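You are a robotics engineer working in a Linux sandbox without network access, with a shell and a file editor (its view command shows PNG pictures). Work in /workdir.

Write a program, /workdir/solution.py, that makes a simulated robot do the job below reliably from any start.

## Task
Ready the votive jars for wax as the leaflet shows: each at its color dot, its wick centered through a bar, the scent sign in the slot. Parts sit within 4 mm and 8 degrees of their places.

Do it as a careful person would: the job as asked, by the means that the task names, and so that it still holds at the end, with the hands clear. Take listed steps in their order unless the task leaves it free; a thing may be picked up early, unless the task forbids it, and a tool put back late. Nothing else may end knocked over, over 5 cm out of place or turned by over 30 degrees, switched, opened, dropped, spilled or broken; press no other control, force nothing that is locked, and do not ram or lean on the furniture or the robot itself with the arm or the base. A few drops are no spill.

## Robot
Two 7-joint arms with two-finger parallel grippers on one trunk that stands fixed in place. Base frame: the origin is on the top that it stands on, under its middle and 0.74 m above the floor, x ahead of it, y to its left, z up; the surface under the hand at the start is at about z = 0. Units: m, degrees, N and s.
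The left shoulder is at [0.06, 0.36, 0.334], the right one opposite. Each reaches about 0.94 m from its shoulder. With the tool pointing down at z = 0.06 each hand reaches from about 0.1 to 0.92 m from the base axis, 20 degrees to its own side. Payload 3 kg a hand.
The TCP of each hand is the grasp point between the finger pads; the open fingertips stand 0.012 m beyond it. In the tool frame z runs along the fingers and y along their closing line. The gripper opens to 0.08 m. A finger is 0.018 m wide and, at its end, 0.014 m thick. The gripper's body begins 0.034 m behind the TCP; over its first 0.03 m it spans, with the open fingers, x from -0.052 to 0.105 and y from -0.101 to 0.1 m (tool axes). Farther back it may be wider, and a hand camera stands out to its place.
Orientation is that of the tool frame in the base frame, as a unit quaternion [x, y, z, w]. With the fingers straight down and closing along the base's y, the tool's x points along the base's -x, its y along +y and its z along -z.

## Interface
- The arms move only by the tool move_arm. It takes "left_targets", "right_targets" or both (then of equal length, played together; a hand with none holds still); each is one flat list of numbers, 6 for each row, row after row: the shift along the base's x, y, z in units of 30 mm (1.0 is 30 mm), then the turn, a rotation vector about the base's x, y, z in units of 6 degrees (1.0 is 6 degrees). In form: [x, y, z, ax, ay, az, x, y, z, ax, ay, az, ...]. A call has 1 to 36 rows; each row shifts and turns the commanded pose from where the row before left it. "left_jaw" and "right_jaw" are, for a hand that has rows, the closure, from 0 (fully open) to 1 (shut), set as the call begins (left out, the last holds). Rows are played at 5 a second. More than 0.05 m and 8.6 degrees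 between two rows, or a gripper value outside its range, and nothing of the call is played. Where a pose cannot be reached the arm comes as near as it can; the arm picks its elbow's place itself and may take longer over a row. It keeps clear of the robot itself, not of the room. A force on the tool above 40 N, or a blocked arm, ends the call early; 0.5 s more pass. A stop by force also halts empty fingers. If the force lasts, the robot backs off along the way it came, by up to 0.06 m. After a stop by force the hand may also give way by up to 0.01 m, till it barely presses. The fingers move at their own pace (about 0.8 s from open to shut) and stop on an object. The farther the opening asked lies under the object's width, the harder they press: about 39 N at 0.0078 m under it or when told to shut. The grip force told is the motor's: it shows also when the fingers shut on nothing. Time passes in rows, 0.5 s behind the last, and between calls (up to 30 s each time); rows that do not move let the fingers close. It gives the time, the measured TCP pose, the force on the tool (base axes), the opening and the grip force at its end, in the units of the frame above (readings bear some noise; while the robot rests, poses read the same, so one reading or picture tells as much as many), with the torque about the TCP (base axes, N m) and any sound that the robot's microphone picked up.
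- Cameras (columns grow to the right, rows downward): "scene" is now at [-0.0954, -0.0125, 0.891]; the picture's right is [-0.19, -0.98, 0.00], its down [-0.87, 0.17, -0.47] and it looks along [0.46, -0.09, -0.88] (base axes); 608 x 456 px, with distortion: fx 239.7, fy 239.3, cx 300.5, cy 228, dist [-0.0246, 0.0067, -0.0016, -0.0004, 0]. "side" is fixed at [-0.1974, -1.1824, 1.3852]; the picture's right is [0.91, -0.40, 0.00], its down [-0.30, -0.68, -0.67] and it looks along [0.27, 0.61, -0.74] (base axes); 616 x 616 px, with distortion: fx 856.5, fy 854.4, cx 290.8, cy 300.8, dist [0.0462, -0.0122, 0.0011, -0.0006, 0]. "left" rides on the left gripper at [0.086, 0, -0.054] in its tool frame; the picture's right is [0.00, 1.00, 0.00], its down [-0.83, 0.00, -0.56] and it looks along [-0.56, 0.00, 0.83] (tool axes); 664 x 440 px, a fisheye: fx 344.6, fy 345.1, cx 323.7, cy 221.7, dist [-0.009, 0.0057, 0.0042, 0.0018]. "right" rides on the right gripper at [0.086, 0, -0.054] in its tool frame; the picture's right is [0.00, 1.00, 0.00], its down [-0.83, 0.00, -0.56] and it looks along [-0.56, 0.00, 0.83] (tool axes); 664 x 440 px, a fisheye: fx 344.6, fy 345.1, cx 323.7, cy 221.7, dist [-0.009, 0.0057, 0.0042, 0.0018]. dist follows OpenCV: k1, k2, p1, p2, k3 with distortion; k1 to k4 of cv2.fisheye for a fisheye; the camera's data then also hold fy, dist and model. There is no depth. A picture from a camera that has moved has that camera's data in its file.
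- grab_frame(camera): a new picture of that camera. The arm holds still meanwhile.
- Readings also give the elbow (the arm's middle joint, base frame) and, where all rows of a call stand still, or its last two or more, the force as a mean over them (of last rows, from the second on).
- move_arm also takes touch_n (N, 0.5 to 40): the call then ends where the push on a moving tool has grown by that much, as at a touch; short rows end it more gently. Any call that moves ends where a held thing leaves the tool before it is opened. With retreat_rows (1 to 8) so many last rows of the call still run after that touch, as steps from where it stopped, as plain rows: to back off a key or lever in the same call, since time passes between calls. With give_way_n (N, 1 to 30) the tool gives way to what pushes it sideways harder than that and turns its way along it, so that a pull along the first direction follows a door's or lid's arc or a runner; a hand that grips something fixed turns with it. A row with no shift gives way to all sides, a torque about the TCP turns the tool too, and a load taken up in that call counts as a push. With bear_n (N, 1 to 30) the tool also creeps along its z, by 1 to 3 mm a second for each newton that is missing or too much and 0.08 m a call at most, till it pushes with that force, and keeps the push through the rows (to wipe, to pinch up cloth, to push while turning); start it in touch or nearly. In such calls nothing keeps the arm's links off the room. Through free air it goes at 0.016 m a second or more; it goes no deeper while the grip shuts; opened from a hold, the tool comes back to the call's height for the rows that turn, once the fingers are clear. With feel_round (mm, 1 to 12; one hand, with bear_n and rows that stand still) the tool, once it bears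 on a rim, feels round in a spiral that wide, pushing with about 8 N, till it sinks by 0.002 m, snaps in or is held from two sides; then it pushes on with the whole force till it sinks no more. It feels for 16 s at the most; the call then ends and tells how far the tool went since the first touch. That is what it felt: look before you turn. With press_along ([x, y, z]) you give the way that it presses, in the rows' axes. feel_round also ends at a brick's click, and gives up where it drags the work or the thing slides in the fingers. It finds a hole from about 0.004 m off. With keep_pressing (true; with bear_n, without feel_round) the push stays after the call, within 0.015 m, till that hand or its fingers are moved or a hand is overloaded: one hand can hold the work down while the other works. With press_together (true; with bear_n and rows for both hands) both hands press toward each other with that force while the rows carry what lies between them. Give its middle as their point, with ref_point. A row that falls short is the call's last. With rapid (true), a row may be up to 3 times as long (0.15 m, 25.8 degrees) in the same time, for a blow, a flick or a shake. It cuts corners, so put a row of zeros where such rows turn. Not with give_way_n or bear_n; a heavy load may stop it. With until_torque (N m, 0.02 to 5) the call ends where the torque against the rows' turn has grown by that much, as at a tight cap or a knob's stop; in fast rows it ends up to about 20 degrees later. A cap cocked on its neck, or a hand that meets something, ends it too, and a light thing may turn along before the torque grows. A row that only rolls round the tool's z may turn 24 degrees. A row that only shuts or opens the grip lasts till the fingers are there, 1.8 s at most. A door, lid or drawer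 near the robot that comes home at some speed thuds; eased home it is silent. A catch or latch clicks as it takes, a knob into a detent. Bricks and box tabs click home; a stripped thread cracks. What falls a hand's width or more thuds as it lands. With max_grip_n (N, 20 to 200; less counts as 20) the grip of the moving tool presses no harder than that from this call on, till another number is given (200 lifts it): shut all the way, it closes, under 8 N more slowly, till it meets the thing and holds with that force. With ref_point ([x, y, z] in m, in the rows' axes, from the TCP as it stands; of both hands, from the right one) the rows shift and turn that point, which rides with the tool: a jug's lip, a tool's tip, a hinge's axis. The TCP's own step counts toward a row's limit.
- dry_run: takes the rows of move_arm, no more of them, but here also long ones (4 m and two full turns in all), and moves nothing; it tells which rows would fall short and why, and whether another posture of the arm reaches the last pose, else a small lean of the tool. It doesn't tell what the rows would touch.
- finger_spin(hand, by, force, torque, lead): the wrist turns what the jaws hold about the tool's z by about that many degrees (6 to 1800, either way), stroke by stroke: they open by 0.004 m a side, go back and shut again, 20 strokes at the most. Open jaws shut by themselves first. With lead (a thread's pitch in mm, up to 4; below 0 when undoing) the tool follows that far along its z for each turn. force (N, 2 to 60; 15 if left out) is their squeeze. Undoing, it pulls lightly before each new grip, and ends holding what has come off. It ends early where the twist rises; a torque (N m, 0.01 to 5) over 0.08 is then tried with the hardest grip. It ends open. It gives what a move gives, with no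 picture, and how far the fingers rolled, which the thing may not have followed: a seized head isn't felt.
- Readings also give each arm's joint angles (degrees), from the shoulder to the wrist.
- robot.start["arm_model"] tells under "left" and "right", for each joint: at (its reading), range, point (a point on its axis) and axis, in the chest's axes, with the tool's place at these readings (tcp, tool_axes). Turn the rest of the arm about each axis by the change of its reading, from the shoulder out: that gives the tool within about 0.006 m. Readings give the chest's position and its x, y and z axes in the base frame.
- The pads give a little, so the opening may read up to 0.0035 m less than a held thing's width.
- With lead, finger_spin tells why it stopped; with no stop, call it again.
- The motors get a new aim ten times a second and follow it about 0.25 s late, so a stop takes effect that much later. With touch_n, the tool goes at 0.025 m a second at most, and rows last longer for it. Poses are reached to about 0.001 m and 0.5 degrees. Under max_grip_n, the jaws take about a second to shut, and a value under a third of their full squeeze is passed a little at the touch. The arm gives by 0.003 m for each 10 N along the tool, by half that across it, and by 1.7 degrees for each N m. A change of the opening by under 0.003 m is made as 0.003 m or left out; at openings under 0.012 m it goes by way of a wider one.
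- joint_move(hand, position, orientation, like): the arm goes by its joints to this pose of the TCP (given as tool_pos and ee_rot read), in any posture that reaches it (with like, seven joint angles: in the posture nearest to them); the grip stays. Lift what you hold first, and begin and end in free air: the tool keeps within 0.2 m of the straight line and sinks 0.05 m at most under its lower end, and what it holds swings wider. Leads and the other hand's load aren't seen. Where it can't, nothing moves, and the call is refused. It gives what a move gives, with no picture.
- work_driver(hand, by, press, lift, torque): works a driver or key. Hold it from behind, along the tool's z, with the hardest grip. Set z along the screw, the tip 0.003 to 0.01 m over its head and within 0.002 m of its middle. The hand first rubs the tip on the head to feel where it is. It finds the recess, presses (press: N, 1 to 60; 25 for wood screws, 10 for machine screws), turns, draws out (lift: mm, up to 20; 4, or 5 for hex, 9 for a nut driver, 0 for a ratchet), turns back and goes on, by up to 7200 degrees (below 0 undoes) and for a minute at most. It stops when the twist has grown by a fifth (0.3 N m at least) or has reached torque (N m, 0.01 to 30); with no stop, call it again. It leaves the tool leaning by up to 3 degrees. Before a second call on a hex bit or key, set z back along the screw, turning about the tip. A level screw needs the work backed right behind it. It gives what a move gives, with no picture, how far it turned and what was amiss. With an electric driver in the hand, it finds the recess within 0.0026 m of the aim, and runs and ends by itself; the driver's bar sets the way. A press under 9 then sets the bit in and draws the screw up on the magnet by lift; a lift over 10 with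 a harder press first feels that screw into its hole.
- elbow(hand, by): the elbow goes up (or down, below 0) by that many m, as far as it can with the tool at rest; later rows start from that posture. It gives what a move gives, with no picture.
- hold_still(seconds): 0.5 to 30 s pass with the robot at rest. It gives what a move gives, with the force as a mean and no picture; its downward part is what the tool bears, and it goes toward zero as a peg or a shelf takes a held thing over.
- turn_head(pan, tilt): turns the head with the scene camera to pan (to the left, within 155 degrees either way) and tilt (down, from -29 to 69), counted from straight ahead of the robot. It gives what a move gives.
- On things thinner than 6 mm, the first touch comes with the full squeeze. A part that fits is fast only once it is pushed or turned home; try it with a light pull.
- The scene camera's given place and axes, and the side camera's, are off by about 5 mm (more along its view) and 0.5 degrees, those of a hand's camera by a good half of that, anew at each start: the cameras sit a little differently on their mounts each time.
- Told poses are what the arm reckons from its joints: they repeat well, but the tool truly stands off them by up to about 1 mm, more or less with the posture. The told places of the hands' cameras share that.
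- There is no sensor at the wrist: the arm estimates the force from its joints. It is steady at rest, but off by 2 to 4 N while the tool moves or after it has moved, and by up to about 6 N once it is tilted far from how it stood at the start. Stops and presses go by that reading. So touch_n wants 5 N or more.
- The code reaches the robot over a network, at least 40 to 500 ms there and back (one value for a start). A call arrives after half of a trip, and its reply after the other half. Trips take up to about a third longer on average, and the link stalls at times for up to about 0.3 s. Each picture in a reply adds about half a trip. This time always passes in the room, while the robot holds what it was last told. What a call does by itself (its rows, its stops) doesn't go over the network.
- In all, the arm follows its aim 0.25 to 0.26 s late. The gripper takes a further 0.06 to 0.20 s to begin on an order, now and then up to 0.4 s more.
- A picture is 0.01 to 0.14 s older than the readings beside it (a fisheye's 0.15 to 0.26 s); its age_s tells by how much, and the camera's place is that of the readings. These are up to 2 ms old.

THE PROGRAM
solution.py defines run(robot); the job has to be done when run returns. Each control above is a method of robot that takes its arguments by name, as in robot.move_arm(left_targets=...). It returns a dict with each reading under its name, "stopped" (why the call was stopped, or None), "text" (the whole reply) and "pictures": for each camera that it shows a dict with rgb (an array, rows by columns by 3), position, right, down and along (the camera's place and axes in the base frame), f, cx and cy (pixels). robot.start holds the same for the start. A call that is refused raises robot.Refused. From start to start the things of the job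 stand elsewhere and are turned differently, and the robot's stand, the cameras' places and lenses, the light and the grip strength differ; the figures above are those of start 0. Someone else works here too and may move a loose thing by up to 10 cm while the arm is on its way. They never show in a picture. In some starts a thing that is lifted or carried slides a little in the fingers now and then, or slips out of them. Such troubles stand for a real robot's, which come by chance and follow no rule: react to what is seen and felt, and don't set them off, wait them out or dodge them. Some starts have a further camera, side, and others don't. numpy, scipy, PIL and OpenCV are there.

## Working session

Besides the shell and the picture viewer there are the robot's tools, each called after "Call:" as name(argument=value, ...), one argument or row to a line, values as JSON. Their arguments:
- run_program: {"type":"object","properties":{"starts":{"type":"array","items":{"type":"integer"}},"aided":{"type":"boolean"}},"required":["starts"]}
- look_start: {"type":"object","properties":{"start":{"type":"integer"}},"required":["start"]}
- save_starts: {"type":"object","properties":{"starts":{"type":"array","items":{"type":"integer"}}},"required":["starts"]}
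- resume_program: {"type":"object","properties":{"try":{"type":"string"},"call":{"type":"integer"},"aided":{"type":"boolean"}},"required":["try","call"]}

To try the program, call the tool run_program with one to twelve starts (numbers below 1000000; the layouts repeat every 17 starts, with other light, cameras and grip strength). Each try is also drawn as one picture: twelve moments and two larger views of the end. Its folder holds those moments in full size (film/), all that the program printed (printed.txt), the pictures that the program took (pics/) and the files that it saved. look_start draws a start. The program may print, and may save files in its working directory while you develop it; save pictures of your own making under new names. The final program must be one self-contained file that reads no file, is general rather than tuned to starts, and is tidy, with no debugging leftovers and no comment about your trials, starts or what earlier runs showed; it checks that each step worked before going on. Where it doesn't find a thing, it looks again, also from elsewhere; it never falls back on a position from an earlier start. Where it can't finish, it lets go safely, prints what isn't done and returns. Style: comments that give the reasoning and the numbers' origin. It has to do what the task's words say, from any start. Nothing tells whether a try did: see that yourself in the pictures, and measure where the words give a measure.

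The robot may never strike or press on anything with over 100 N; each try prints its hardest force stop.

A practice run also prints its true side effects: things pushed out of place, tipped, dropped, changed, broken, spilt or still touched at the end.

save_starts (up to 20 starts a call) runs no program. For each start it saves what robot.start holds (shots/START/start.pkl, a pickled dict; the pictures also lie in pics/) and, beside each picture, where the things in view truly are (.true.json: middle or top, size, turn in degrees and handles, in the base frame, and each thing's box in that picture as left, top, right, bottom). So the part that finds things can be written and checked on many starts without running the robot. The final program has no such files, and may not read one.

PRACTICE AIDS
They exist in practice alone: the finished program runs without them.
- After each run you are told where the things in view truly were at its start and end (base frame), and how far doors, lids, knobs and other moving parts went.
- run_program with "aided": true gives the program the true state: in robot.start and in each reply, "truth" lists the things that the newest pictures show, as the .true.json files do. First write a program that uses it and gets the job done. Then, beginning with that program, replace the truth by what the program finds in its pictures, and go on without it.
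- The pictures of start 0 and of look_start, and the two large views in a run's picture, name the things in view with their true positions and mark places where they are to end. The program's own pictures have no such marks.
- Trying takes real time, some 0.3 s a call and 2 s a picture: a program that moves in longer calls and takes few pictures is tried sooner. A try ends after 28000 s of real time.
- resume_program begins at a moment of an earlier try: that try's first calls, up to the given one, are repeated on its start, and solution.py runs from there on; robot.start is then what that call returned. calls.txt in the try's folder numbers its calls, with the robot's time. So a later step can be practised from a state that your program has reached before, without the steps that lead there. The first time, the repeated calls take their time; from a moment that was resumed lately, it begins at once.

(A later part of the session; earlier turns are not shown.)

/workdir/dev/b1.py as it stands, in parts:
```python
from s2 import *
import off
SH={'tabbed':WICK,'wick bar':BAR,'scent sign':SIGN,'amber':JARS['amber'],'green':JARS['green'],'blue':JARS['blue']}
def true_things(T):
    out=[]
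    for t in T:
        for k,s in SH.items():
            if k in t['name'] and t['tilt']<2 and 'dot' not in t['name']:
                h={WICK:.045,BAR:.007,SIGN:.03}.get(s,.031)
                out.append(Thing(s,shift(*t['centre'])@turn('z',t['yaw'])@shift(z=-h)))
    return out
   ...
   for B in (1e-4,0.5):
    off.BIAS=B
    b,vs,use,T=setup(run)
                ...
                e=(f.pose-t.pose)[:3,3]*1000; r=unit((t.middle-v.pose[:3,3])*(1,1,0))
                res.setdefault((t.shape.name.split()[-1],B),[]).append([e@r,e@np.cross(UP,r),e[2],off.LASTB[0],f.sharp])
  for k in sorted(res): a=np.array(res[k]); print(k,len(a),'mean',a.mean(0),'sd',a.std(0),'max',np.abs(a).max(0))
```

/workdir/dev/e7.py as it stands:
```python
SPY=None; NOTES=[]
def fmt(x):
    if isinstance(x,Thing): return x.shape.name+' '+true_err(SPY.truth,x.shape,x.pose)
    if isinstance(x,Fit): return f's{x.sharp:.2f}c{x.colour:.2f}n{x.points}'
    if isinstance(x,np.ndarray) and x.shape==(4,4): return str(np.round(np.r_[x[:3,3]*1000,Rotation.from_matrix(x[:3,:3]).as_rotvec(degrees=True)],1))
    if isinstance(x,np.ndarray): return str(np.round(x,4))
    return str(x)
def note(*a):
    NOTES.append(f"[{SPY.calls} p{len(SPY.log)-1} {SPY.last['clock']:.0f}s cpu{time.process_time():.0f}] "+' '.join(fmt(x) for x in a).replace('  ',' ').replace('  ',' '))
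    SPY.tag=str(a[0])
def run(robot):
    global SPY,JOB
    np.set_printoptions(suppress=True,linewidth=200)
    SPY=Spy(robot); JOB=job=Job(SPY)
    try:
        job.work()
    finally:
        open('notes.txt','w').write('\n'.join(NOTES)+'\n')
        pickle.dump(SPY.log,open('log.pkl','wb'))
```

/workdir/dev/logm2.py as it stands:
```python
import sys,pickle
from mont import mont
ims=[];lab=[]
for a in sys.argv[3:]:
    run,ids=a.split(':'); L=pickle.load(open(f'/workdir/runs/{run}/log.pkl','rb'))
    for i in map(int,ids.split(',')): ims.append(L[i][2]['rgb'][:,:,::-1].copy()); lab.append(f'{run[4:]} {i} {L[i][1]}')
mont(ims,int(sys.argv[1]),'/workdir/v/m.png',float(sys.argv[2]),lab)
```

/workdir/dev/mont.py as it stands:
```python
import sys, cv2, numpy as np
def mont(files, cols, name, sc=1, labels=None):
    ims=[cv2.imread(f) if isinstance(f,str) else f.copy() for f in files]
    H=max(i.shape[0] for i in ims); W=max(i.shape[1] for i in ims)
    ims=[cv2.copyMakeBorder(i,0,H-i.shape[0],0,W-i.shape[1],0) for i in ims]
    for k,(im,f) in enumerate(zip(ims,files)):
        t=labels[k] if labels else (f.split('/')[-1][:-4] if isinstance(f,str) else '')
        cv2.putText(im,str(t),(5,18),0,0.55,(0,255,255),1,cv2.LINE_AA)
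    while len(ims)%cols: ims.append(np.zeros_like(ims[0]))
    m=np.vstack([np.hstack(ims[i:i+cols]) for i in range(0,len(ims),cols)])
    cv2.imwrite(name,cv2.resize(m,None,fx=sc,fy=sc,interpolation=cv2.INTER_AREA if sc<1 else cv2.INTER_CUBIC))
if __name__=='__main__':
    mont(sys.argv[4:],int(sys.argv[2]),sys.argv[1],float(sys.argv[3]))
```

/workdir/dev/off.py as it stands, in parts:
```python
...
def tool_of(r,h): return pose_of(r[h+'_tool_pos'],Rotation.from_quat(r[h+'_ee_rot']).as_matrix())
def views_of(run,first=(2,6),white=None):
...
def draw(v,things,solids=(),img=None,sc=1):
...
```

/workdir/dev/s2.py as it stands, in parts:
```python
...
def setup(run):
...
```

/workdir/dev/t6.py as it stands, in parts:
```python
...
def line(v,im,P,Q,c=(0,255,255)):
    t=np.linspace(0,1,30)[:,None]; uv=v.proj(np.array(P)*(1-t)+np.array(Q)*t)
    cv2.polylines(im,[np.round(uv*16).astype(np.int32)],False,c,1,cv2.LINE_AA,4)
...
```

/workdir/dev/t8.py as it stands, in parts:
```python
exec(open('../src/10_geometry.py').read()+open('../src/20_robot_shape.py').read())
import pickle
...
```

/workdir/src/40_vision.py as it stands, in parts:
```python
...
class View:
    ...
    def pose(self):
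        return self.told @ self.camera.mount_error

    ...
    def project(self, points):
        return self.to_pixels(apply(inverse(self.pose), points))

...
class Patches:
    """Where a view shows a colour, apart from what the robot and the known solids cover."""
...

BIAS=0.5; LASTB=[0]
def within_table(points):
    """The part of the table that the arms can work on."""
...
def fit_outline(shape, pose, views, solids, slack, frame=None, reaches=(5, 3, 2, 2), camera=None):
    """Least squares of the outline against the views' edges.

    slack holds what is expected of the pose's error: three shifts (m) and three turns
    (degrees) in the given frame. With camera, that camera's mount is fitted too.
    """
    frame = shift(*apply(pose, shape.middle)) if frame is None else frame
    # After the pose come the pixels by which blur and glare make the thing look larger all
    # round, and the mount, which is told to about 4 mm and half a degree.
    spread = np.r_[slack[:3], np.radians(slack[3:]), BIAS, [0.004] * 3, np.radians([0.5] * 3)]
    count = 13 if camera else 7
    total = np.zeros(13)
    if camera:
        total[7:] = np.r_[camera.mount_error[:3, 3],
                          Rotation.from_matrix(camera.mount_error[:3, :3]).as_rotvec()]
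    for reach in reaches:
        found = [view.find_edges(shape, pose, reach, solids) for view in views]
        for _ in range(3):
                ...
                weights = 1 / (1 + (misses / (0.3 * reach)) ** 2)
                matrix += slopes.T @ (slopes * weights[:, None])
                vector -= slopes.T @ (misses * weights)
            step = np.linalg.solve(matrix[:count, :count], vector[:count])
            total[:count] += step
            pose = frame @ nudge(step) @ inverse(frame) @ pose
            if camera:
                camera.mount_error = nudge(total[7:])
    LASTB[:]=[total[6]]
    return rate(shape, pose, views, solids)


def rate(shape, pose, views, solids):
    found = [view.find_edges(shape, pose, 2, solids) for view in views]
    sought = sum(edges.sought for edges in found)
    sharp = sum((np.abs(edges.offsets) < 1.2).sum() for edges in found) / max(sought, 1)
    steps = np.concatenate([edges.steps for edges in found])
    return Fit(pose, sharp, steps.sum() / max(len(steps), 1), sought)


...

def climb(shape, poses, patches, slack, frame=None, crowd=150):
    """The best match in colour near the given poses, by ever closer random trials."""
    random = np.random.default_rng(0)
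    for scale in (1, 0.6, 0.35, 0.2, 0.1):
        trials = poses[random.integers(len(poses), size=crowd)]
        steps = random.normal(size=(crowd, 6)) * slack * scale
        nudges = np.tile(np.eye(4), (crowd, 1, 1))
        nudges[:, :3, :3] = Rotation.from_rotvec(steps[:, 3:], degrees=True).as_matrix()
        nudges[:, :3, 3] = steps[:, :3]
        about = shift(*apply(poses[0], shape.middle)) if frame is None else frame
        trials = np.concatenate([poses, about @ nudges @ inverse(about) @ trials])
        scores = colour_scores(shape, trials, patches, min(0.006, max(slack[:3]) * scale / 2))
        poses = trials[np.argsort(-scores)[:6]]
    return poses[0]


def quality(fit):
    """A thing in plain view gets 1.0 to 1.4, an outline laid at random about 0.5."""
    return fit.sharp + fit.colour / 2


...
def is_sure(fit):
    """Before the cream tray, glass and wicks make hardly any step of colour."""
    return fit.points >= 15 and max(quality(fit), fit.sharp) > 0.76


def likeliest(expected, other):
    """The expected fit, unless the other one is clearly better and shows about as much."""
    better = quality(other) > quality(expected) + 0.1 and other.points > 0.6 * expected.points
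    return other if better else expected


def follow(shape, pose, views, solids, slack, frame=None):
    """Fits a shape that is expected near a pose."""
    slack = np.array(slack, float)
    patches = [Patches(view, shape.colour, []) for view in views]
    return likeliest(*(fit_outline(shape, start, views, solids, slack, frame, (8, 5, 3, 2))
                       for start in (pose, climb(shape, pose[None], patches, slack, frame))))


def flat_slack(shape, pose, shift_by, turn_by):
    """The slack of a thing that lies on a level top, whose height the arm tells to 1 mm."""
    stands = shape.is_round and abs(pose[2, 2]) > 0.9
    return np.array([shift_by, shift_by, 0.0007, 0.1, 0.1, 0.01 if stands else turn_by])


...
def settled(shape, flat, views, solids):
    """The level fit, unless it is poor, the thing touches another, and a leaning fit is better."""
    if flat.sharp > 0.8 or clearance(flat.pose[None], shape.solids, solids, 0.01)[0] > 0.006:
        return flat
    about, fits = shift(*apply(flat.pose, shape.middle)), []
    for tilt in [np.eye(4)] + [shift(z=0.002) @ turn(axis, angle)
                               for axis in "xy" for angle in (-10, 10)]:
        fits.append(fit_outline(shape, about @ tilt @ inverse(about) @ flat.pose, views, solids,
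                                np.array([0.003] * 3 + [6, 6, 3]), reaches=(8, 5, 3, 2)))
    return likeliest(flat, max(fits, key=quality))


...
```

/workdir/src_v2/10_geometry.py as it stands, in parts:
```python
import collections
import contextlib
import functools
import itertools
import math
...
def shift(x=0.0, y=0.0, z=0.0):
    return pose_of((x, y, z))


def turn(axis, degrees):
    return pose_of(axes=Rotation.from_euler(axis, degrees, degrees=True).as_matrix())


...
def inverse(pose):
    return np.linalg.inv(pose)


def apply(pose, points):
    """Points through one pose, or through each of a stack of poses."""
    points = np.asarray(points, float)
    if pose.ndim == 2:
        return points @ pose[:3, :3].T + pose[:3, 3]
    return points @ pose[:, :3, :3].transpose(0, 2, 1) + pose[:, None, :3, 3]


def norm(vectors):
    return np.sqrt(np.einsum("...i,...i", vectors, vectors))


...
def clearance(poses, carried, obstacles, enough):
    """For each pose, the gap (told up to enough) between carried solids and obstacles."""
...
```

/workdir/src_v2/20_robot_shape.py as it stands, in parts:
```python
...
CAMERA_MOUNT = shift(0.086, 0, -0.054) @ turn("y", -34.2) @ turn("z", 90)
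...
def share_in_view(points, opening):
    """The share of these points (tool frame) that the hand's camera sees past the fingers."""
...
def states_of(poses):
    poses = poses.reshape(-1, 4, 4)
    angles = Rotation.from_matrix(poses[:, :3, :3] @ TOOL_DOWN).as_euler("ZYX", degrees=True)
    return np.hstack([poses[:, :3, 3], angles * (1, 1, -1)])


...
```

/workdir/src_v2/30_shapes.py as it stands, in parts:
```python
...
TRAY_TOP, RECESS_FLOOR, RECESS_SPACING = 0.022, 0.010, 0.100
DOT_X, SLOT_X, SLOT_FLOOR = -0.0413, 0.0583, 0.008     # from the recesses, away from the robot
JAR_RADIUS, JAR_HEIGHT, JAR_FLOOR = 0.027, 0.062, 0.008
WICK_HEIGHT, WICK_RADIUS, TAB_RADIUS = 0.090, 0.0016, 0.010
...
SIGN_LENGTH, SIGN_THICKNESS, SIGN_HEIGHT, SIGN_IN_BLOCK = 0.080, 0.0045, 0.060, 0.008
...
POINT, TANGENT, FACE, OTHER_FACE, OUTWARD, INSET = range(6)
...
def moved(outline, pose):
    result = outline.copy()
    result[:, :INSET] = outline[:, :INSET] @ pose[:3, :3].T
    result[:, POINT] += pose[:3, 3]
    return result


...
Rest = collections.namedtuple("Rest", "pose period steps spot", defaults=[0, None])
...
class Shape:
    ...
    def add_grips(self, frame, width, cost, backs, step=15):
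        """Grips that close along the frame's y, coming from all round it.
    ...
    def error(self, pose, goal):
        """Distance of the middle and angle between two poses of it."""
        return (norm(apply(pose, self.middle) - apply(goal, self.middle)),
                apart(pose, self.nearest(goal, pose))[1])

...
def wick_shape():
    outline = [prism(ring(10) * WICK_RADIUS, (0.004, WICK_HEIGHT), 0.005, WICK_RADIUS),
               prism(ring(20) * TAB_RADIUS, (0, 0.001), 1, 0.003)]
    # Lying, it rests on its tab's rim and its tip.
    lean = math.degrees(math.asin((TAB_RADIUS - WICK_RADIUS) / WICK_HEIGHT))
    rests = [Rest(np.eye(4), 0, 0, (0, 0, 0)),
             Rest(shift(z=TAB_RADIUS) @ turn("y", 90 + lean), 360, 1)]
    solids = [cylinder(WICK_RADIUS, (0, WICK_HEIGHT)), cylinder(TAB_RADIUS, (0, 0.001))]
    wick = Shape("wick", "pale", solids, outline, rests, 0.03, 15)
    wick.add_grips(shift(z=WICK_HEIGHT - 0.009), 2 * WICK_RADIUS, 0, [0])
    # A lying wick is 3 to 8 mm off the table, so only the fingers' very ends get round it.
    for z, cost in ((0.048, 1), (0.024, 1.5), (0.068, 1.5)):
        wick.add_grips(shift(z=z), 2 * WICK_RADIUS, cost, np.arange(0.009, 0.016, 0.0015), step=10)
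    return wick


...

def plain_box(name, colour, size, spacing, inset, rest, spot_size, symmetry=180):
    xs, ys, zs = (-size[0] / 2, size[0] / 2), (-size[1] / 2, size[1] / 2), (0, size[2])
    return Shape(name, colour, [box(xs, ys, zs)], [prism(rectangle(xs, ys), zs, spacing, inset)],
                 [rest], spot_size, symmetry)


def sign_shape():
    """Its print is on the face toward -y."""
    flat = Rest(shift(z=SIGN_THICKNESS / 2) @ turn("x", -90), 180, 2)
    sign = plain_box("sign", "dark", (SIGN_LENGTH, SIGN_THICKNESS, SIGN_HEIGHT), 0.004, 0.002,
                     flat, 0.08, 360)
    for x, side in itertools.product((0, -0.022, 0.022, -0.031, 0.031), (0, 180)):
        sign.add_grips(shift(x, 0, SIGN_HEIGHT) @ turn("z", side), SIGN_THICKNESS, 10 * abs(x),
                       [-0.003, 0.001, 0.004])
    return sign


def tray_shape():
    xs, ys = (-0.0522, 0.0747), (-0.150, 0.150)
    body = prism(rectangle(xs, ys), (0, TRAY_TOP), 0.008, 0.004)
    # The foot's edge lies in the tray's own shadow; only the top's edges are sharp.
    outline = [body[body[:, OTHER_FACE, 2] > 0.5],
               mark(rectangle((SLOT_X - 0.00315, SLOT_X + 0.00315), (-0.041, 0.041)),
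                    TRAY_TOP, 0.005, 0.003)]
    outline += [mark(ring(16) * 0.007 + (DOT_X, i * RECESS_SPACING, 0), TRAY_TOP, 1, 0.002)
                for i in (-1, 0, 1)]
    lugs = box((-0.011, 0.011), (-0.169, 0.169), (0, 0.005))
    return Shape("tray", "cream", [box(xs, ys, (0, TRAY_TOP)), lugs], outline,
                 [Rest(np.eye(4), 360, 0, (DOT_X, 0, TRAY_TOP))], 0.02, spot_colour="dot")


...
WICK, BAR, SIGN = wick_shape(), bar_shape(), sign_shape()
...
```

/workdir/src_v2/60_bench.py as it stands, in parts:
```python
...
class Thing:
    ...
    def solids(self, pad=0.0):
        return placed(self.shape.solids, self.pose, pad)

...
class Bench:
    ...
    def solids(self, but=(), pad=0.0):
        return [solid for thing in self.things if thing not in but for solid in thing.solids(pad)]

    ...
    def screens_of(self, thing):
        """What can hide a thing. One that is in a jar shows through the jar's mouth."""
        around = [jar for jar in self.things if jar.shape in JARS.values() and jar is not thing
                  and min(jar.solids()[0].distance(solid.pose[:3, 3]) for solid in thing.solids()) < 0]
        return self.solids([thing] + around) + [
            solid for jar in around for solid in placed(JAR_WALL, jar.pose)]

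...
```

```bash
cd /workdir; python3 - <<'E'
def sub(p,pairs):
    s=open(p).read()
    for a,b in pairs:
        if isinstance(a,tuple):
            i=s.index(a[0]); j=s.index(a[1],i) if a[1] else len(s); s=s[:i]+b+s[j:]
        else:
            assert s.count(a)==1,(p,a,s.count(a)); s=s.replace(a,b)
    open(p,'w').write(s)
open('dev/ed.py','w').write('''def sub(p,pairs):
    p='/workdir/src/'+p; s=open(p).read()
    for a,b in pairs:
        if isinstance(a,tuple):
            i=s.index(a[0]); j=s.index(a[1],i) if a[1] else len(s); s=s[:i]+b+s[j:]
        else:
            assert s.count(a)==1,(p,a,s.count(a)); s=s.replace(a,b)
    open(p,'w').write(s)
''')
sub('src/10_geometry.py',[("import contextlib\n","import contextlib\nimport copy\n")])
sub('src/30_shapes.py',[
("-0.0413, 0.0583, 0.008 ","-0.0413, 0.0583, 0.010 "),
("(0.004, WICK_HEIGHT), 0.005","(0.008, WICK_HEIGHT), 0.005"),
(('def sign_shape():','def tray_shape():'),'''def sign_shape():
    """Both faces bear the print."""
    flat = Rest(shift(z=SIGN_THICKNESS / 2) @ turn("x", -90), 180, 2)
    sign = plain_box("sign", "dark", (SIGN_LENGTH, SIGN_THICKNESS, SIGN_HEIGHT), 0.004, 0.002, flat,
                     0.08)
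    # The hand's camera has it edge-on. Only its short edges then tell where it is, so these
    # get more points, and a grip costs more if it doesn't show one of the lower two.
    short = sign.outline[np.abs(sign.outline[:, TANGENT, 1]) > 0.9]
    sign.outline = np.concatenate([sign.outline] + [moved(short, shift(y=y)) for y in (-4e-4, 4e-4)])
    for x in (0, -0.022, 0.022, -0.031, 0.031):
        sign.add_grips(shift(x, 0, SIGN_HEIGHT), SIGN_THICKNESS, 10 * abs(x), [-0.003, 0.001, 0.004])
    for index, grip in enumerate(sign.grips):
        foot = (math.copysign(SIGN_LENGTH / 2, grip.pose[0, 0]), 0, 0)
        beyond = (grip.pose @ CAMERA_MOUNT)[0, 3] / foot[0] > 1.4
        if not (beyond and share_in_view(apply(inverse(grip.pose), [foot]), grip.width)):
            sign.grips[index] = grip._replace(cost=grip.cost + 2)
    return sign


'''),
('''def plain_box(name, colour, size, spacing, inset, rest, spot_size, symmetry=180):''','''def plain_box(name, colour, size, spacing, inset, rest, spot_size):'''),
("[rest], spot_size, symmetry)","[rest], spot_size, 180)"),
])
sub('src/40_vision.py',[
("BIAS=0.5; LASTB=[0]\n",""),("    LASTB[:]=[total[6]]\n",""),("np.radians(slack[3:]), BIAS,","np.radians(slack[3:]), 0.5,"),
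(('def follow(','def flat_slack'),'''def follow(shape, pose, views, solids, slack):
    """Fits a shape that is expected near a pose."""
    patches = [Patches(view, shape.colour, []) for view in views]
    return likeliest(*(fit_outline(shape, start, views, solids, slack, reaches=(8, 5, 3, 2))
                       for start in (pose, climb(shape, pose[None], patches, slack))))


def fit_held(shape, expected, tool, view, solids):
    """Fits a held thing. Between the pads it can only slide and turn about the closing line."""
    firm = fit_outline(shape, expected, [view], solids,
                       np.array([5e-4, 0.001, 5e-4, 0.5, 0.5, 0.5]), tool)
    slid = [fit_outline(shape, shift(z=-sunk) @ tool @ turn("y", angle) @ inverse(tool) @ expected,
                        [view], solids, np.array([0.002, 0.001, 0.002, 0.5, 4, 0.5]), tool,
                        reaches=(7, 4, 3, 2))
            for sunk in (0, 0.004) for angle in (0, -4, 4, -9, 9)]
    # Most of the outline would slide along itself; what runs along the closing line tells.
    telling = copy.copy(shape)
    telling.outline = shape.outline[np.abs(
        shape.outline[:, TANGENT] @ expected[:3, :3].T @ tool[:3, 1]) > 0.7]

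    def merit(fit):
        part = rate(telling, fit.pose, [view], solids)
        distance, angle = shape.error(fit.pose, expected)
        return (quality(fit) + quality(part) * part.points / (part.points + 2)
                - 10 * distance - angle / 100)

    best = max(slid, key=merit)
    note('held?', firm, round(merit(firm),2), best, round(merit(best),2))
    return best if is_sure(best) and merit(best) > merit(firm) + 0.15 else firm


'''),
("def climb(shape, poses, patches, slack, frame=None, crowd=150):","def climb(shape, poses, patches, slack, crowd=150):"),
("shape.middle)) if frame is None else frame\n        trials","shape.middle))\n        trials"),
('''    if flat.sharp > 0.8 or clearance(flat.pose[None], shape.solids, solids, 0.01)[0] > 0.006:
        return flat
''','''    if (flat.sharp > 0.8 or len(views) < 2
            or clearance(flat.pose[None], shape.solids, solids, 0.01)[0] > 0.006):
        return flat
'''),
])
E
cat > dev/b2.py <<'E'
# in-hand fit: false alarms and recovery of simulated slides on logged pictures
from b1 import *
import off
off.note=lambda *a:None
W={WICK:.0032,BAR:.018,SIGN:.0045}
res={}
for run in sys.argv[1:]:
    b,vs,use,T=setup(run); cams={v.hand:v.camera for v in vs}
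    allv,_=views_of(run,first=(0,8) if int(run[:3])>12 else (0,7))
    for i,v in enumerate(allv):
        if i<14: continue
        v.camera=cams[v.hand]; th=true_things(v.r['truth']); b.things=b.things[:2]+th
        tool=v.told@inverse(inverse(tool_of(allv[0 if v.hand==allv[0].hand else 9].r,v.hand))@allv[0 if v.hand==allv[0].hand else 9].told)
        op=v.r[v.hand+'_opening']
        for t in th:
            w=W.get(t.shape,.054)
            if not(w-.0035<op<w+.002) or min(s.distance(tool[None,:3,3])[0] for s in t.solids())>0.013: continue
            so=b.screens_of(t)
            ref=fit_outline(t.shape,t.pose,[v],so,np.array([.001,.001,.001,.5,.7,.5]),tool,reaches=(6,4,3,2))
            row=[]
            for name,d in (('none',np.eye(4)),('+4',tool@turn('y',4)@inverse(tool)),('-4',tool@turn('y',-4)@inverse(tool)),('z3',shift(z=.003)),('x3',tool@shift(x=.003)@inverse(tool)),('-x3',tool@shift(x=-.003)@inverse(tool)),('8',shift(z=.002)@tool@turn('y',8)@inverse(tool))):
                f=fit_held(t.shape,d@ref.pose,tool,v,so)
                foot=(0,0,.009) if t.shape is BAR else (0,0,0)
                e=(apply(f.pose,foot)-apply(ref.pose,foot))*1000
                row.append([norm(e[:2]),abs(e[2]),t.shape.error(f.pose,ref.pose)[1]])
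            row=np.array(row); res.setdefault(t.shape.name.split()[-1],[]).append(row)
            if row[0,0]>1 or row[0,2]>1.5 or t.shape is SIGN: print(run,i,t.shape.name,fmt(ref),np.round(states_of(tool)[0,3:]),np.round(row[:,0],1),np.round(row[:,2],1))
for k in res:
    a=np.array(res[k]); print(k,len(a)); 
    for j,n in enumerate(('xy','z','ang')): print('  ',n,'med',np.round(np.median(a[:,:,j],0),1),'p90',np.round(np.percentile(a[:,:,j],90,axis=0),1),'max',np.round(a[:,:,j].max(0),1))
E
cd dev; sed -i 's/^import off$//; s/off.BIAS=B/pass/; s/off.LASTB\[0\]/0/' b1.py; time python3 b2.py 013_start0 013_start2 013_start3 013_start4 013_start10 012_start3 012_start4
```

```text
Traceback (most recent call last):
  File "/workdir/dev/b2.py", line 27, in <module>
    if row[0,0]>1 or row[0,2]>1.5 or t.shape is SIGN: print(run,i,t.shape.name,fmt(ref),np.round(states_of(tool)[0,3:]),np.round(row[:,0],1),np.round(row[:,2],1))
                                                                               ^^^
NameError: name 'fmt' is not defined. Did you mean: 'Fit'?

real	0m53.951s
user	1m13.171s
sys	0m4.129s
```

```bash
cd /workdir/dev; grep -n "def fmt" spy.py e7.py; sed -i 's/fmt(ref)/f"s{ref.sharp:.2f}n{ref.points}"/' b2.py; time python3 b2.py 013_start0 013_start2 013_start3 013_start4 013_start10 012_start3 012_start4
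```

```text
e7.py:2:def fmt(x):
013_start2 76 sign s0.97n36 [84. 15.  0.] [0.1 3.9 3.4 0.1 2.1 4.  3.9] [0.1 3.8 3.8 0.1 1.3 6.3 4. ]
013_start2 78 sign s0.86n36 [90. 15. -0.] [0.1 3.8 1.2 0.1 1.2 3.8 3.8] [0.1 3.7 1.3 0.1 1.1 5.8 4. ]
013_start2 82 sign s0.83n36 [90. 15. -0.] [0.1 4.  0.9 0.1 1.1 4.1 3.8] [0.1 3.8 1.  0.1 1.  7.3 4. ]
013_start3 43 wick s0.88n49 [-180.  -30.   -0.] [2.6 2.6 2.6 0.6 5.  1.4 1. ] [0.8 0.8 0.8 0.1 4.8 1.3 1.6]
013_start3 44 wick s0.84n49 [180. -30.   0.] [3.  3.  3.  0.5 4.8 0.1 1.4] [1.5 1.5 1.5 0.9 4.9 2.4 2.1]
013_start3 64 sign s0.97n36 [110.  15.   0.] [0.1 1.6 2.4 0.1 3.9 1.7 1.6] [0.1 1.8 2.3 0.1 3.9 4.3 2.4]
013_start3 66 sign s0.94n36 [90. 15. -0.] [0.1 1.5 0.6 0.1 3.3 1.6 1.6] [0.1 2.4 0.6 0.1 3.3 4.8 2.1]
013_start3 68 sign s1.00n45 [90. 15. -1.] [0.  2.  3.8 0.1 6.2 2.1 1.9] [0.  2.2 3.8 0.1 6.5 4.4 2.1]
013_start4 61 wick s0.94n50 [-150.  -30.    0.] [2.  2.  2.  0.5 0.8 1.6 1.1] [0.3 0.3 0.3 0.6 1.4 1.1 0.1]
013_start4 62 wick s0.92n51 [-135.  -30.    0.] [2.  1.5 2.  0.3 0.  1.7 0.6] [0.7 0.1 0.7 1.1 0.8 0.6 0.3]
013_start10 33 wick s0.84n43 [-75.  15.   0.] [1.3 1.3 1.3 1.1 0.6 0.7 0.6] [1.1 1.1 1.1 0.5 1.1 1.  0.9]
013_start10 64 sign s0.61n36 [68. 15.  0.] [1.3 1.3 3.8 0.1 6.  1.4 1.3] [2.8 2.8 3.9 0.1 6.2 4.  1.6]
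012_start3 41 wick s0.82n50 [-165.  -30.   -0.] [2.3 2.3 2.3 2.  4.8 0.6 1.8] [0.6 0.6 0.6 1.  4.6 2.1 0.3]
012_start3 67 sign s0.50n36 [110.  15.  -0.] [2.5 2.6 3.6 2.5 1.8 2.5 2.5] [3.6 3.2 3.9 3.4 0.  5.5 3.4]
012_start3 69 sign s0.89n36 [90. 11.  1.] [0.  0.2 0.2 0.1 1.3 1.  2. ] [0.1 1.2 1.2 0.1 1.8 2.3 1.7]
012_start3 70 sign s0.94n36 [90. 10.  1.] [0.  0.2 0.1 0.2 0.7 0.1 0.2] [0.1 1.  0.4 0.1 1.7 4.  0.6]
012_start3 71 sign s0.92n36 [90.  9.  1.] [0.  0.2 0.2 0.2 0.4 2.1 0.3] [0.1 1.1 0.4 0.2 1.5 0.5 0.5]
012_start3 72 sign s0.89n36 [90.  8.  1.] [0.  0.3 0.2 0.3 0.2 2.2 0.3] [0.1 1.1 0.1 0.2 0.7 0.4 0.4]
012_start3 73 sign s0.83n36 [90.  8.  1.] [0.  2.9 0.1 2.7 2.6 0.4 3.1] [0.1 3.4 0.1 2.  0.1 3.2 4.6]
jar 43
   xy med [0.  0.  0.  0.  0.1 0.1 0. ] p90 [ 0.1  0.3  0.3  0.2  3.6 10.3  0.3] max [ 0.3  3.1 10.1  9.6  4.4 12.1  2.5]
   z med [0.  0.  0.  0.  0.1 0.1 0. ] p90 [0.1 0.2 0.1 0.4 0.7 1.6 0.2] max [1.3 1.4 1.4 1.6 1.2 3.1 1.5]
   ang med [0.  0.1 0.1 0.1 0.4 0.1 0.1] p90 [0.4 0.6 0.7 0.4 2.7 9.4 0.7] max [ 0.6  3.  10.   9.6  3.4 10.7  3. ]
wick 42
   xy med [0.1 0.3 0.8 0.7 0.8 0.7 0.6] p90 [ 1.9  4.8  4.4  1.5  3.3  1.7 10.6] max [ 3.   5.8  5.8  2.5  5.   2.4 13. ]
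   z med [0.1 0.5 0.4 2.5 1.7 1.4 1.5] p90 [2.2 3.  3.1 3.  3.8 2.1 2.2] max [3.6 3.7 3.6 4.2 4.7 3.8 3.1]
   ang med [0.1 0.5 0.8 0.6 1.1 0.9 0.7] p90 [0.7 3.5 3.5 1.  4.  1.6 7.9] max [1.5 4.1 4.  2.3 4.9 3.1 8.7]
bar 28
   xy med [0.  0.1 0.1 0.1 0.1 0.  0.1] p90 [0.1 0.2 0.2 0.2 0.8 0.1 0.2] max [0.1 0.6 0.6 0.9 1.9 0.3 1.6]
   z med [0.1 0.1 0.1 0.2 0.2 0.1 0.2] p90 [0.2 0.7 0.7 0.7 0.9 0.2 0.7] max [0.4 1.5 1.3 2.4 1.3 1.3 2.8]
   ang med [0.1 0.2 0.6 0.1 0.2 0.1 0.3] p90 [0.2 1.2 3.7 1.3 0.8 0.5 1.5] max [0.2 1.7 5.8 5.8 1.1 1.1 1.8]
sign 13
   xy med [0.1 1.6 0.9 0.1 1.8 2.1 1.9] p90 [1.1 3.9 3.7 2.1 5.6 4.  3.8] max [2.5 4.  3.8 2.7 6.2 4.1 3.9]
   z med [0.2 2.2 1.9 3.1 1.  2.  3.3] p90 [2.6 2.4 2.1 3.2 2.6 3.1 5. ] max [3.6 3.2 2.2 6.  5.  3.8 5.2]
   ang med [0.1 2.4 1.2 0.1 1.5 4.3 2.1] p90 [2.2 3.7 3.9 1.7 5.8 6.2 4. ] max [3.6 3.8 3.9 3.4 6.5 7.3 4.6]
real	2m48.949s
user	3m52.950s
sys	0m4.638s
```

```bash
cd /workdir; for r in 013_start2 013_start10; do grep -n "plan sign" runs/$r/notes.txt | head -2; awk '/plan sign/{f=1} f' runs/$r/notes.txt | sed 's/ cpu[0-9]*//' | cut -c1-170 | grep -v "down.*None" | head -22; done; cd dev; python3 logm2.py 3 0.6 013_start2:76,77,78 013_start10:64,65,66
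```

```text
148:[351 p73 518s cpu65] plan sign 1.43 right [ 0.5127 -0.3632 0.073 83.4172 15.0446 0.4983] -> [ 0.407 -0.1205 0.008 ]
[351 p73 518s] plan sign 1.43 right [ 0.5127 -0.3632 0.073 83.4172 15.0446 0.4983] -> [ 0.407 -0.1205 0.008 ]
[356 p74 523s] refit sign err[-0.7 -0.4 1. ] y-0.4 t0/0 s0.93c1.00n44 
[359 p75 527s] refit sign err[-0.8 -0.9 0.4] y-0.3 t0/0 s1.00c1.00n44 
[360 p75 530s] held [ 0.5 0. 1.1 -0. -0.1 -0. ] 0.0042
[363 p76 532s] load sign err[-0.5 -1.1 0. ] y-0.2 t0/0 s0.97c1.00n32 s1.00c1.00n46 [-0.4 -0. -0. -0. -0.2 0. ] 0.0042
[371 p78 545s] tray s1.00c0.78n54 [-0.2 0.2 0.9]
[371 p78 545s] tray s0.94c0.75n33 [ 0.2 -0.2 -0.1]
[371 p78 545s] load2 sign err[-0.9 -2.9 6.6] y-0.1 t4/0 s0.79c0.97n33 s0.91c0.94n33 SLID [ 0.7 -0.3 -3.6 0. 3.7 -0.1] 0.0042
[379 p80 551s] tray s1.00c0.79n52 [-0.1 0.1 0.8]
[379 p80 551s] tray s0.50c0.22n32 [ 0.1 -0.3 -0.1]
[379 p80 551s] load2 sign err[-0.5 -0.5 0.9] y0.4 t4/4 s0.69c0.75n58 s0.69c0.77n62 SLID [-0.6 0. 3.1 0.1 -3.9 -0. ] 0.0042
[387 p82 557s] tray s1.00c0.86n54 [-0.1 0.2 1. ]
[387 p82 557s] tray s0.94c0.80n33 [ 0.2 -0.2 -0.1]
[387 p82 557s] load2 sign err[ 0.3 -2.3 -1.3] y-0.3 t4/1 s0.67c0.97n33 s1.00c1.00n45 SLID [-2.2 0.4 4.9 1.3 4.5 0.4] 0.0042
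[395 p84 562s] tray s1.00c0.89n56 [ 0. -0. 0.9]
[395 p84 562s] tray s0.95c0.82n39 [ 0.3 -0.3 -0. ]
[395 p84 562s] load2 sign err[ 0.5 -2.3 1.4] y0.3 t1/4 s0.94c0.93n48 s1.00c0.99n44 SLID [ 1.4 -0.1 -4.6 -0.1 -1.7 -0.1] 0.0042
[395 p84 562s] tray s0.97c0.80n73 [-0.1 -0. 0.8]
[398 p84 567s] down [ 0.3 0.1 13.5] stopped in row 5 (right hand): the force on the to [-1.2, -0.6, 2.3]
[407 p86 573s] tray s0.91c0.76n70 [-0.2 0.2 0.8]
[407 p86 573s] tray s0.97c0.75n37 [ 0.4 -0.1 -0.2]
[407 p86 573s] load2 sign err[ 0.6 -3.7 4.8] y0.2 t5/2 s0.91c1.00n43 s0.87c0.93n45 SLID [ 0.4 0.1 -1.4 0.4 5.3 -0.2] 0.0042
120:[289 p61 407s cpu69] plan sign 1.37 right [ 0.4775 -0.0656 0.0719 69.0088 14.8381 -0.2378] -> [0.4078 0.1786 0.008 ]
[289 p61 407s] plan sign 1.37 right [ 0.4775 -0.0656 0.0719 69.0088 14.8381 -0.2378] -> [0.4078 0.1786 0.008 ]
[296 p62 417s] refit sign err[-0.2 0.4 -0.3] y-0.6 t0/0 s0.88c1.00n34 
[299 p63 421s] refit sign err[-0.6 0.5 -0.4] y-0.6 t0/0 s0.86c1.00n44 
[300 p63 424s] held [ 0.8 0. -0.4 -0. -0.4 -0. ] 0.0043
[303 p64 426s] load sign err[ 1. 1.5 -1.5] y0.0 t8/1 s0.39c1.00n33 s0.86c1.00n42 SLID [-8.5 0.7 3.6 0.7 8.3 0.3] 0.0043
[311 p66 438s] tray s0.87c0.71n75 [-0.2 1.4 0.2]
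[311 p66 438s] tray s1.00c0.55n53 [ 1.4 0.6 -0.4]
[311 p66 438s] load2 sign err[ 0.3 -1.2 0.8] y0.3 t4/8 s0.82c0.68n80 s0.90c0.79n79 SLID [ 6.6 0.2 -2.6 0. -4.2 -0.2] 0.0043
[319 p68 443s] tray s0.82c0.63n74 [-0. 1.4 0.3]
[319 p68 443s] tray s0.94c0.86n34 [ 0.8 -0.3 -0.2]
[319 p68 443s] load2 sign err[-0. -0.5 0.2] y-0.3 t0/4 s0.98c0.94n46 s0.98c0.94n47 SLID [-0.8 0. 0.7 0. -0.5 0.1] 0.0043
[319 p68 443s] tray s0.82c0.64n72 [-0. 1.4 0.3]
[322 p68 447s] down [ 0.2 0.8 10.9] stopped in row 7 (right hand): the force on the to [-1.1, -1.0, 1.1]
[331 p70 452s] tray s1.00c0.66n73 [-0.1 1.3 0. ]
[331 p70 452s] tray s0.94c0.84n34 [ 0.8 -0.2 -0.2]
[331 p70 452s] load2 sign err[ 0.4 -0.4 -0.2] y-0.0 t0/3 s1.00c0.98n44 s1.00c0.98n44 SLID [-0.1 0. 0. 0.1 0.1 0.1] 0.0043
[331 p70 452s] tray s1.00c0.65n73 [-0.1 1.4 0. ]
[335 p70 459s] down [-0.4 1. -0.4] stopped in row 4 (right hand): the force on the to [-0.8, 1.0, 1.3]
[339 p71 463s] refit sign err[-0.3 0.4 -1.4] y-0.5 t0/1 s0.97c0.99n36 
[339 p71 463s] END []
```

View /workdir/v/m.png

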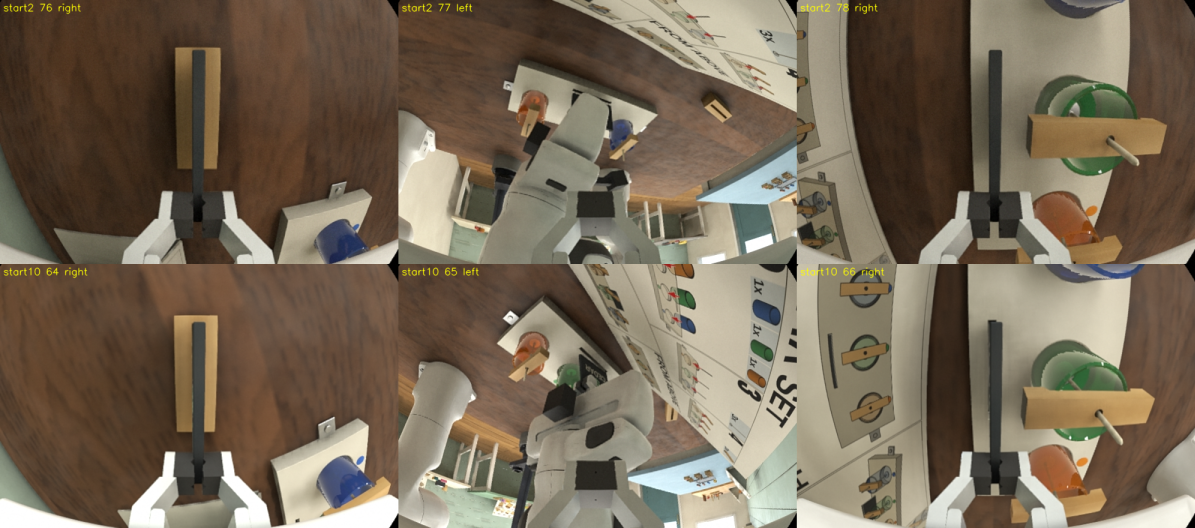

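```bash
cd /workdir/dev; python3 - <<'E'
from ed import sub
sub('30_shapes.py',[("grip.cost + 2)","grip.cost + 1.2)")])
sub('40_vision.py',[
(("    slid = [fit_outline(shape, shift(z=-sunk)","    # Most of the outline"),'''    slides = [tool @ turn("y", angle) @ inverse(tool) for angle in (0, -4, 4, -9, 9)]
    slides += [shift(z=-0.004) @ slide for slide in slides[:3]]
    slides += [shift(*x * tool[:3, 0]) for x in (-0.003, 0.003)]
    slid = [fit_outline(shape, slide @ expected, [view], solids,
                        np.array([0.002, 0.001, 0.002, 0.5, 4, 0.5]), tool, reaches=(7, 4, 3, 2))
            for slide in slides]
'''),
("np.array([5e-4, 0.001, 5e-4, 0.5, 0.5, 0.5]), tool)","np.array([5e-4, 0.001, 5e-4, 0.5, 0.5, 0.5]), tool, reaches=(7, 4, 3, 2))"),
("    note('held?', firm, round(merit(firm),2), best, round(merit(best),2))\n","    note('held?', firm, rate(telling, firm.pose, [view], solids), round(merit(firm),2), best, rate(telling, best.pose, [view], solids), round(merit(best),2))\n"),
("- 10 * distance - angle / 100)","- 20 * distance - angle / 60)"),
])
E
python3 - <<'E'
s=open('/workdir/dev/b2.py').read()
s=s.replace("import off\noff.note=lambda *a:None","import off\nLAST=[]\noff.note=lambda *a:LAST.append(' '.join(f's{x.sharp:.2f}c{x.colour:.2f}n{x.points}' if isinstance(x,Fit) else str(x) for x in a))")
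s=s.replace("row=[]\n","row=[]; LAST.clear()\n").replace(" or t.shape is SIGN: print",": print").replace("np.round(row[:,2],1))","LAST[0])")
open('/workdir/dev/b2.py','w').write(s)
E
time python3 b2.py 013_start0 013_start2 013_start3 013_start4 013_start10 012_start3 012_start4
```

```text
013_start3 44 wick s0.84n49 [180. -30.   0.] [0.1 0.4 3.  1.7 0.4 0.1 1.6] held? s0.84c0.49n49 s0.62c0.48n13 1.82 s0.98c0.62n46 s1.00c0.75n11 2.37
013_start4 52 wick s0.85n41 [15. 15.  0.] [1.3 1.3 1.4 1.4 0.6 0.7 0.8] held? s0.76c0.40n41 s0.75c0.34n12 1.74 s0.85c0.40n40 s1.00c0.37n11 1.97
013_start4 61 wick s0.94n50 [-150.  -30.    0.] [2.  2.  2.  0.5 0.8 1.6 2. ] held? s0.94c0.49n50 s0.92c0.67n13 2.27 s0.96c0.62n46 s1.00c0.98n11 2.47
013_start4 62 wick s0.92n51 [-135.  -30.    0.] [2.  1.5 2.  0.3 0.  0.2 0. ] held? s0.90c0.54n51 s0.79c0.54n14 2.09 s0.94c0.69n47 s0.92c0.82n12 2.36
013_start10 33 wick s0.84n43 [-75.  15.   0.] [1.3 1.3 0.3 1.1 0.7 0.6 0.4] held? s0.84c0.74n43 s0.73c0.64n15 2.14 s0.88c0.79n41 s0.92c0.79n12 2.32
013_start10 64 sign s0.61n36 [68. 15.  0.] [1.4 1.7 3.8 0.1 2.  1.4 1.3] held? s0.47c0.97n36 s1.00c1.00n6 2.07 s0.92c0.92n36 s1.00c1.00n6 2.37
012_start3 41 wick s0.82n50 [-165.  -30.   -0.] [2.3 2.3 2.3 2.1 0.7 0.6 2.7] held? s0.78c0.16n50 s0.67c0.31n15 1.58 s0.83c0.25n46 s0.83c0.62n12 1.86
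012_start3 67 sign s0.50n36 [110.  15.  -0.] [2.1 2.6 3.7 2.5 1.8 2.5 2.5] held? s0.53c1.00n36 s1.00c1.00n6 2.15 s0.81c0.94n36 s1.00c1.00n6 2.3
jar 43
   xy med [0.  0.  0.1 0.  0.  0.1 0. ] p90 [0.1 0.3 0.4 0.1 0.1 0.3 0.3] max [ 0.3  3.1  9.7  0.4  2.8 10.8  2.6]
   z med [0. 0. 0. 0. 0. 0. 0.] p90 [0.1 0.2 0.1 0.4 0.1 0.2 0.2] max [1.3 1.4 1.4 1.6 1.4 2.9 1.5]
   ang med [0.  0.1 0.1 0.1 0.  0.1 0.1] p90 [0.4 0.6 0.6 0.4 0.5 0.6 0.7] max [0.6 3.4 9.6 0.7 2.7 9.9 3. ]
wick 42
   xy med [0.1 0.3 0.5 1.1 0.7 0.5 0.7] p90 [ 1.3  4.6  4.   1.9  2.1  1.4 11.3] max [ 2.3  5.8  5.8  2.5  3.5  2.4 13. ]
   z med [0.1 0.5 0.6 2.6 1.2 1.  1.7] p90 [2.1 2.3 2.6 4.1 2.5 2.1 2.7] max [3.6 3.6 3.5 4.5 4.  3.8 3.1]
   ang med [0.1 0.7 0.8 0.6 0.9 0.9 0.8] p90 [0.9 3.5 3.3 1.3 1.4 1.6 8. ] max [2.4 4.1 4.  2.3 4.1 3.1 8.7]
bar 28
   xy med [0.  0.1 0.1 0.1 0.1 0.  0.1] p90 [0.1 0.2 0.3 0.8 0.7 0.1 0.7] max [0.1 0.7 0.7 1.2 1.5 0.2 1.6]
   z med [0.1 0.1 0.1 0.3 0.2 0.1 0.3] p90 [0.2 0.6 0.4 1.7 1.2 0.3 1.2] max [0.4 1.8 0.7 2.4 2.  1.3 2.8]
   ang med [0.1 0.2 0.6 0.2 0.2 0.1 0.3] p90 [0.2 1.3 3.7 1.3 0.8 0.4 1.1] max [0.2 1.5 5.8 5.8 1.2 1.1 1.8]
sign 13
   xy med [0.1 1.8 1.  0.1 1.6 1.7 1.9] p90 [1.1 3.9 3.8 0.3 2.6 2.6 3.9] max [2.1 4.  3.8 2.5 2.8 2.8 3.9]
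   z med [0.2 2.  1.7 3.1 1.9 2.1 3.9] p90 [2.4 2.3 2.  3.2 2.6 2.9 5.2] max [3.  2.8 2.2 6.  2.6 3.8 5.3]
   ang med [0.1 3.2 1.2 0.1 1.2 2.7 2.1] p90 [1.7 3.8 3.8 0.2 2.5 4.7 5.9] max [4.  4.4 3.9 3.4 2.8 5.5 6.1]
real	3m1.606s
user	4m9.136s
sys	0m4.504s
```

```bash
cd /workdir/dev; cat > b3.py <<'E'
from b1 import *
ims=[];lab=[]
for a in sys.argv[1:]:
    run,i,key=a.split(':'); i=int(i)
    b,vs,use,T=setup(run); cams={v.hand:v.camera for v in vs}
    allv,_=views_of(run,first=(0,8) if int(run[:3])>12 else (0,7)); v=allv[i]; v.camera=cams[v.hand]
    th=true_things(v.r['truth']); b.things=b.things[:2]+th; tool=tool_of(v.r,v.hand)
    t=min([t for t in th if t.shape.name==key],key=lambda t:norm(t.middle-tool[:3,3]))
    print([x for x in v.r['truth'] if norm(np.array(x['centre'])-t.middle)<.002])
    f=fit_outline(t.shape,t.pose,[v],b.screens_of(t),np.array([.0005,.001,.0005,.5,.5,.5]),tool,reaches=(6,4,3,2))
    sc=4; im=draw(v,[(t.shape,f.pose)],sc=sc); P=v.project(apply(f.pose,t.shape.outline[:,POINT])); c=((P.min(0)+P.max(0))/2*sc).astype(int)
    y0=max(0,int(P[:,1].min()*sc)-40)
    ims.append(cv2.copyMakeBorder(im,0,900,300,300,0)[y0:y0+900,c[0]+100:c[0]+500].copy()); lab.append(a[4:])
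mont(ims,4,'/workdir/v/m.png',0.9,lab)
E
python3 b3.py 013_start4:61:wick 013_start10:33:wick 013_start10:64:sign 012_start3:67:sign
```

```text
[{'name': 'tabbed wick', 'centre': [0.171, -0.227, 0.055], 'size': [0.02, 0.02, 0.09], 'yaw': -74.0, 'tilt': 0, 'foot_top_z': [0.01, 0.1]}]
[{'name': 'tabbed wick', 'centre': [0.241, -0.153, 0.054], 'size': [0.02, 0.02, 0.09], 'yaw': -60.0, 'tilt': 0, 'foot_top_z': [0.009, 0.099]}]
[{'name': 'scent sign', 'centre': [0.465, -0.094, 0.068], 'size': [0.08, 0.005, 0.06], 'yaw': -112.0, 'tilt': 1, 'foot_top_z': [0.038, 0.098]}]
[{'name': 'scent sign', 'centre': [0.458, -0.292, 0.068], 'size': [0.08, 0.005, 0.06], 'yaw': -70.0, 'tilt': 0, 'foot_top_z': [0.038, 0.098]}]
```

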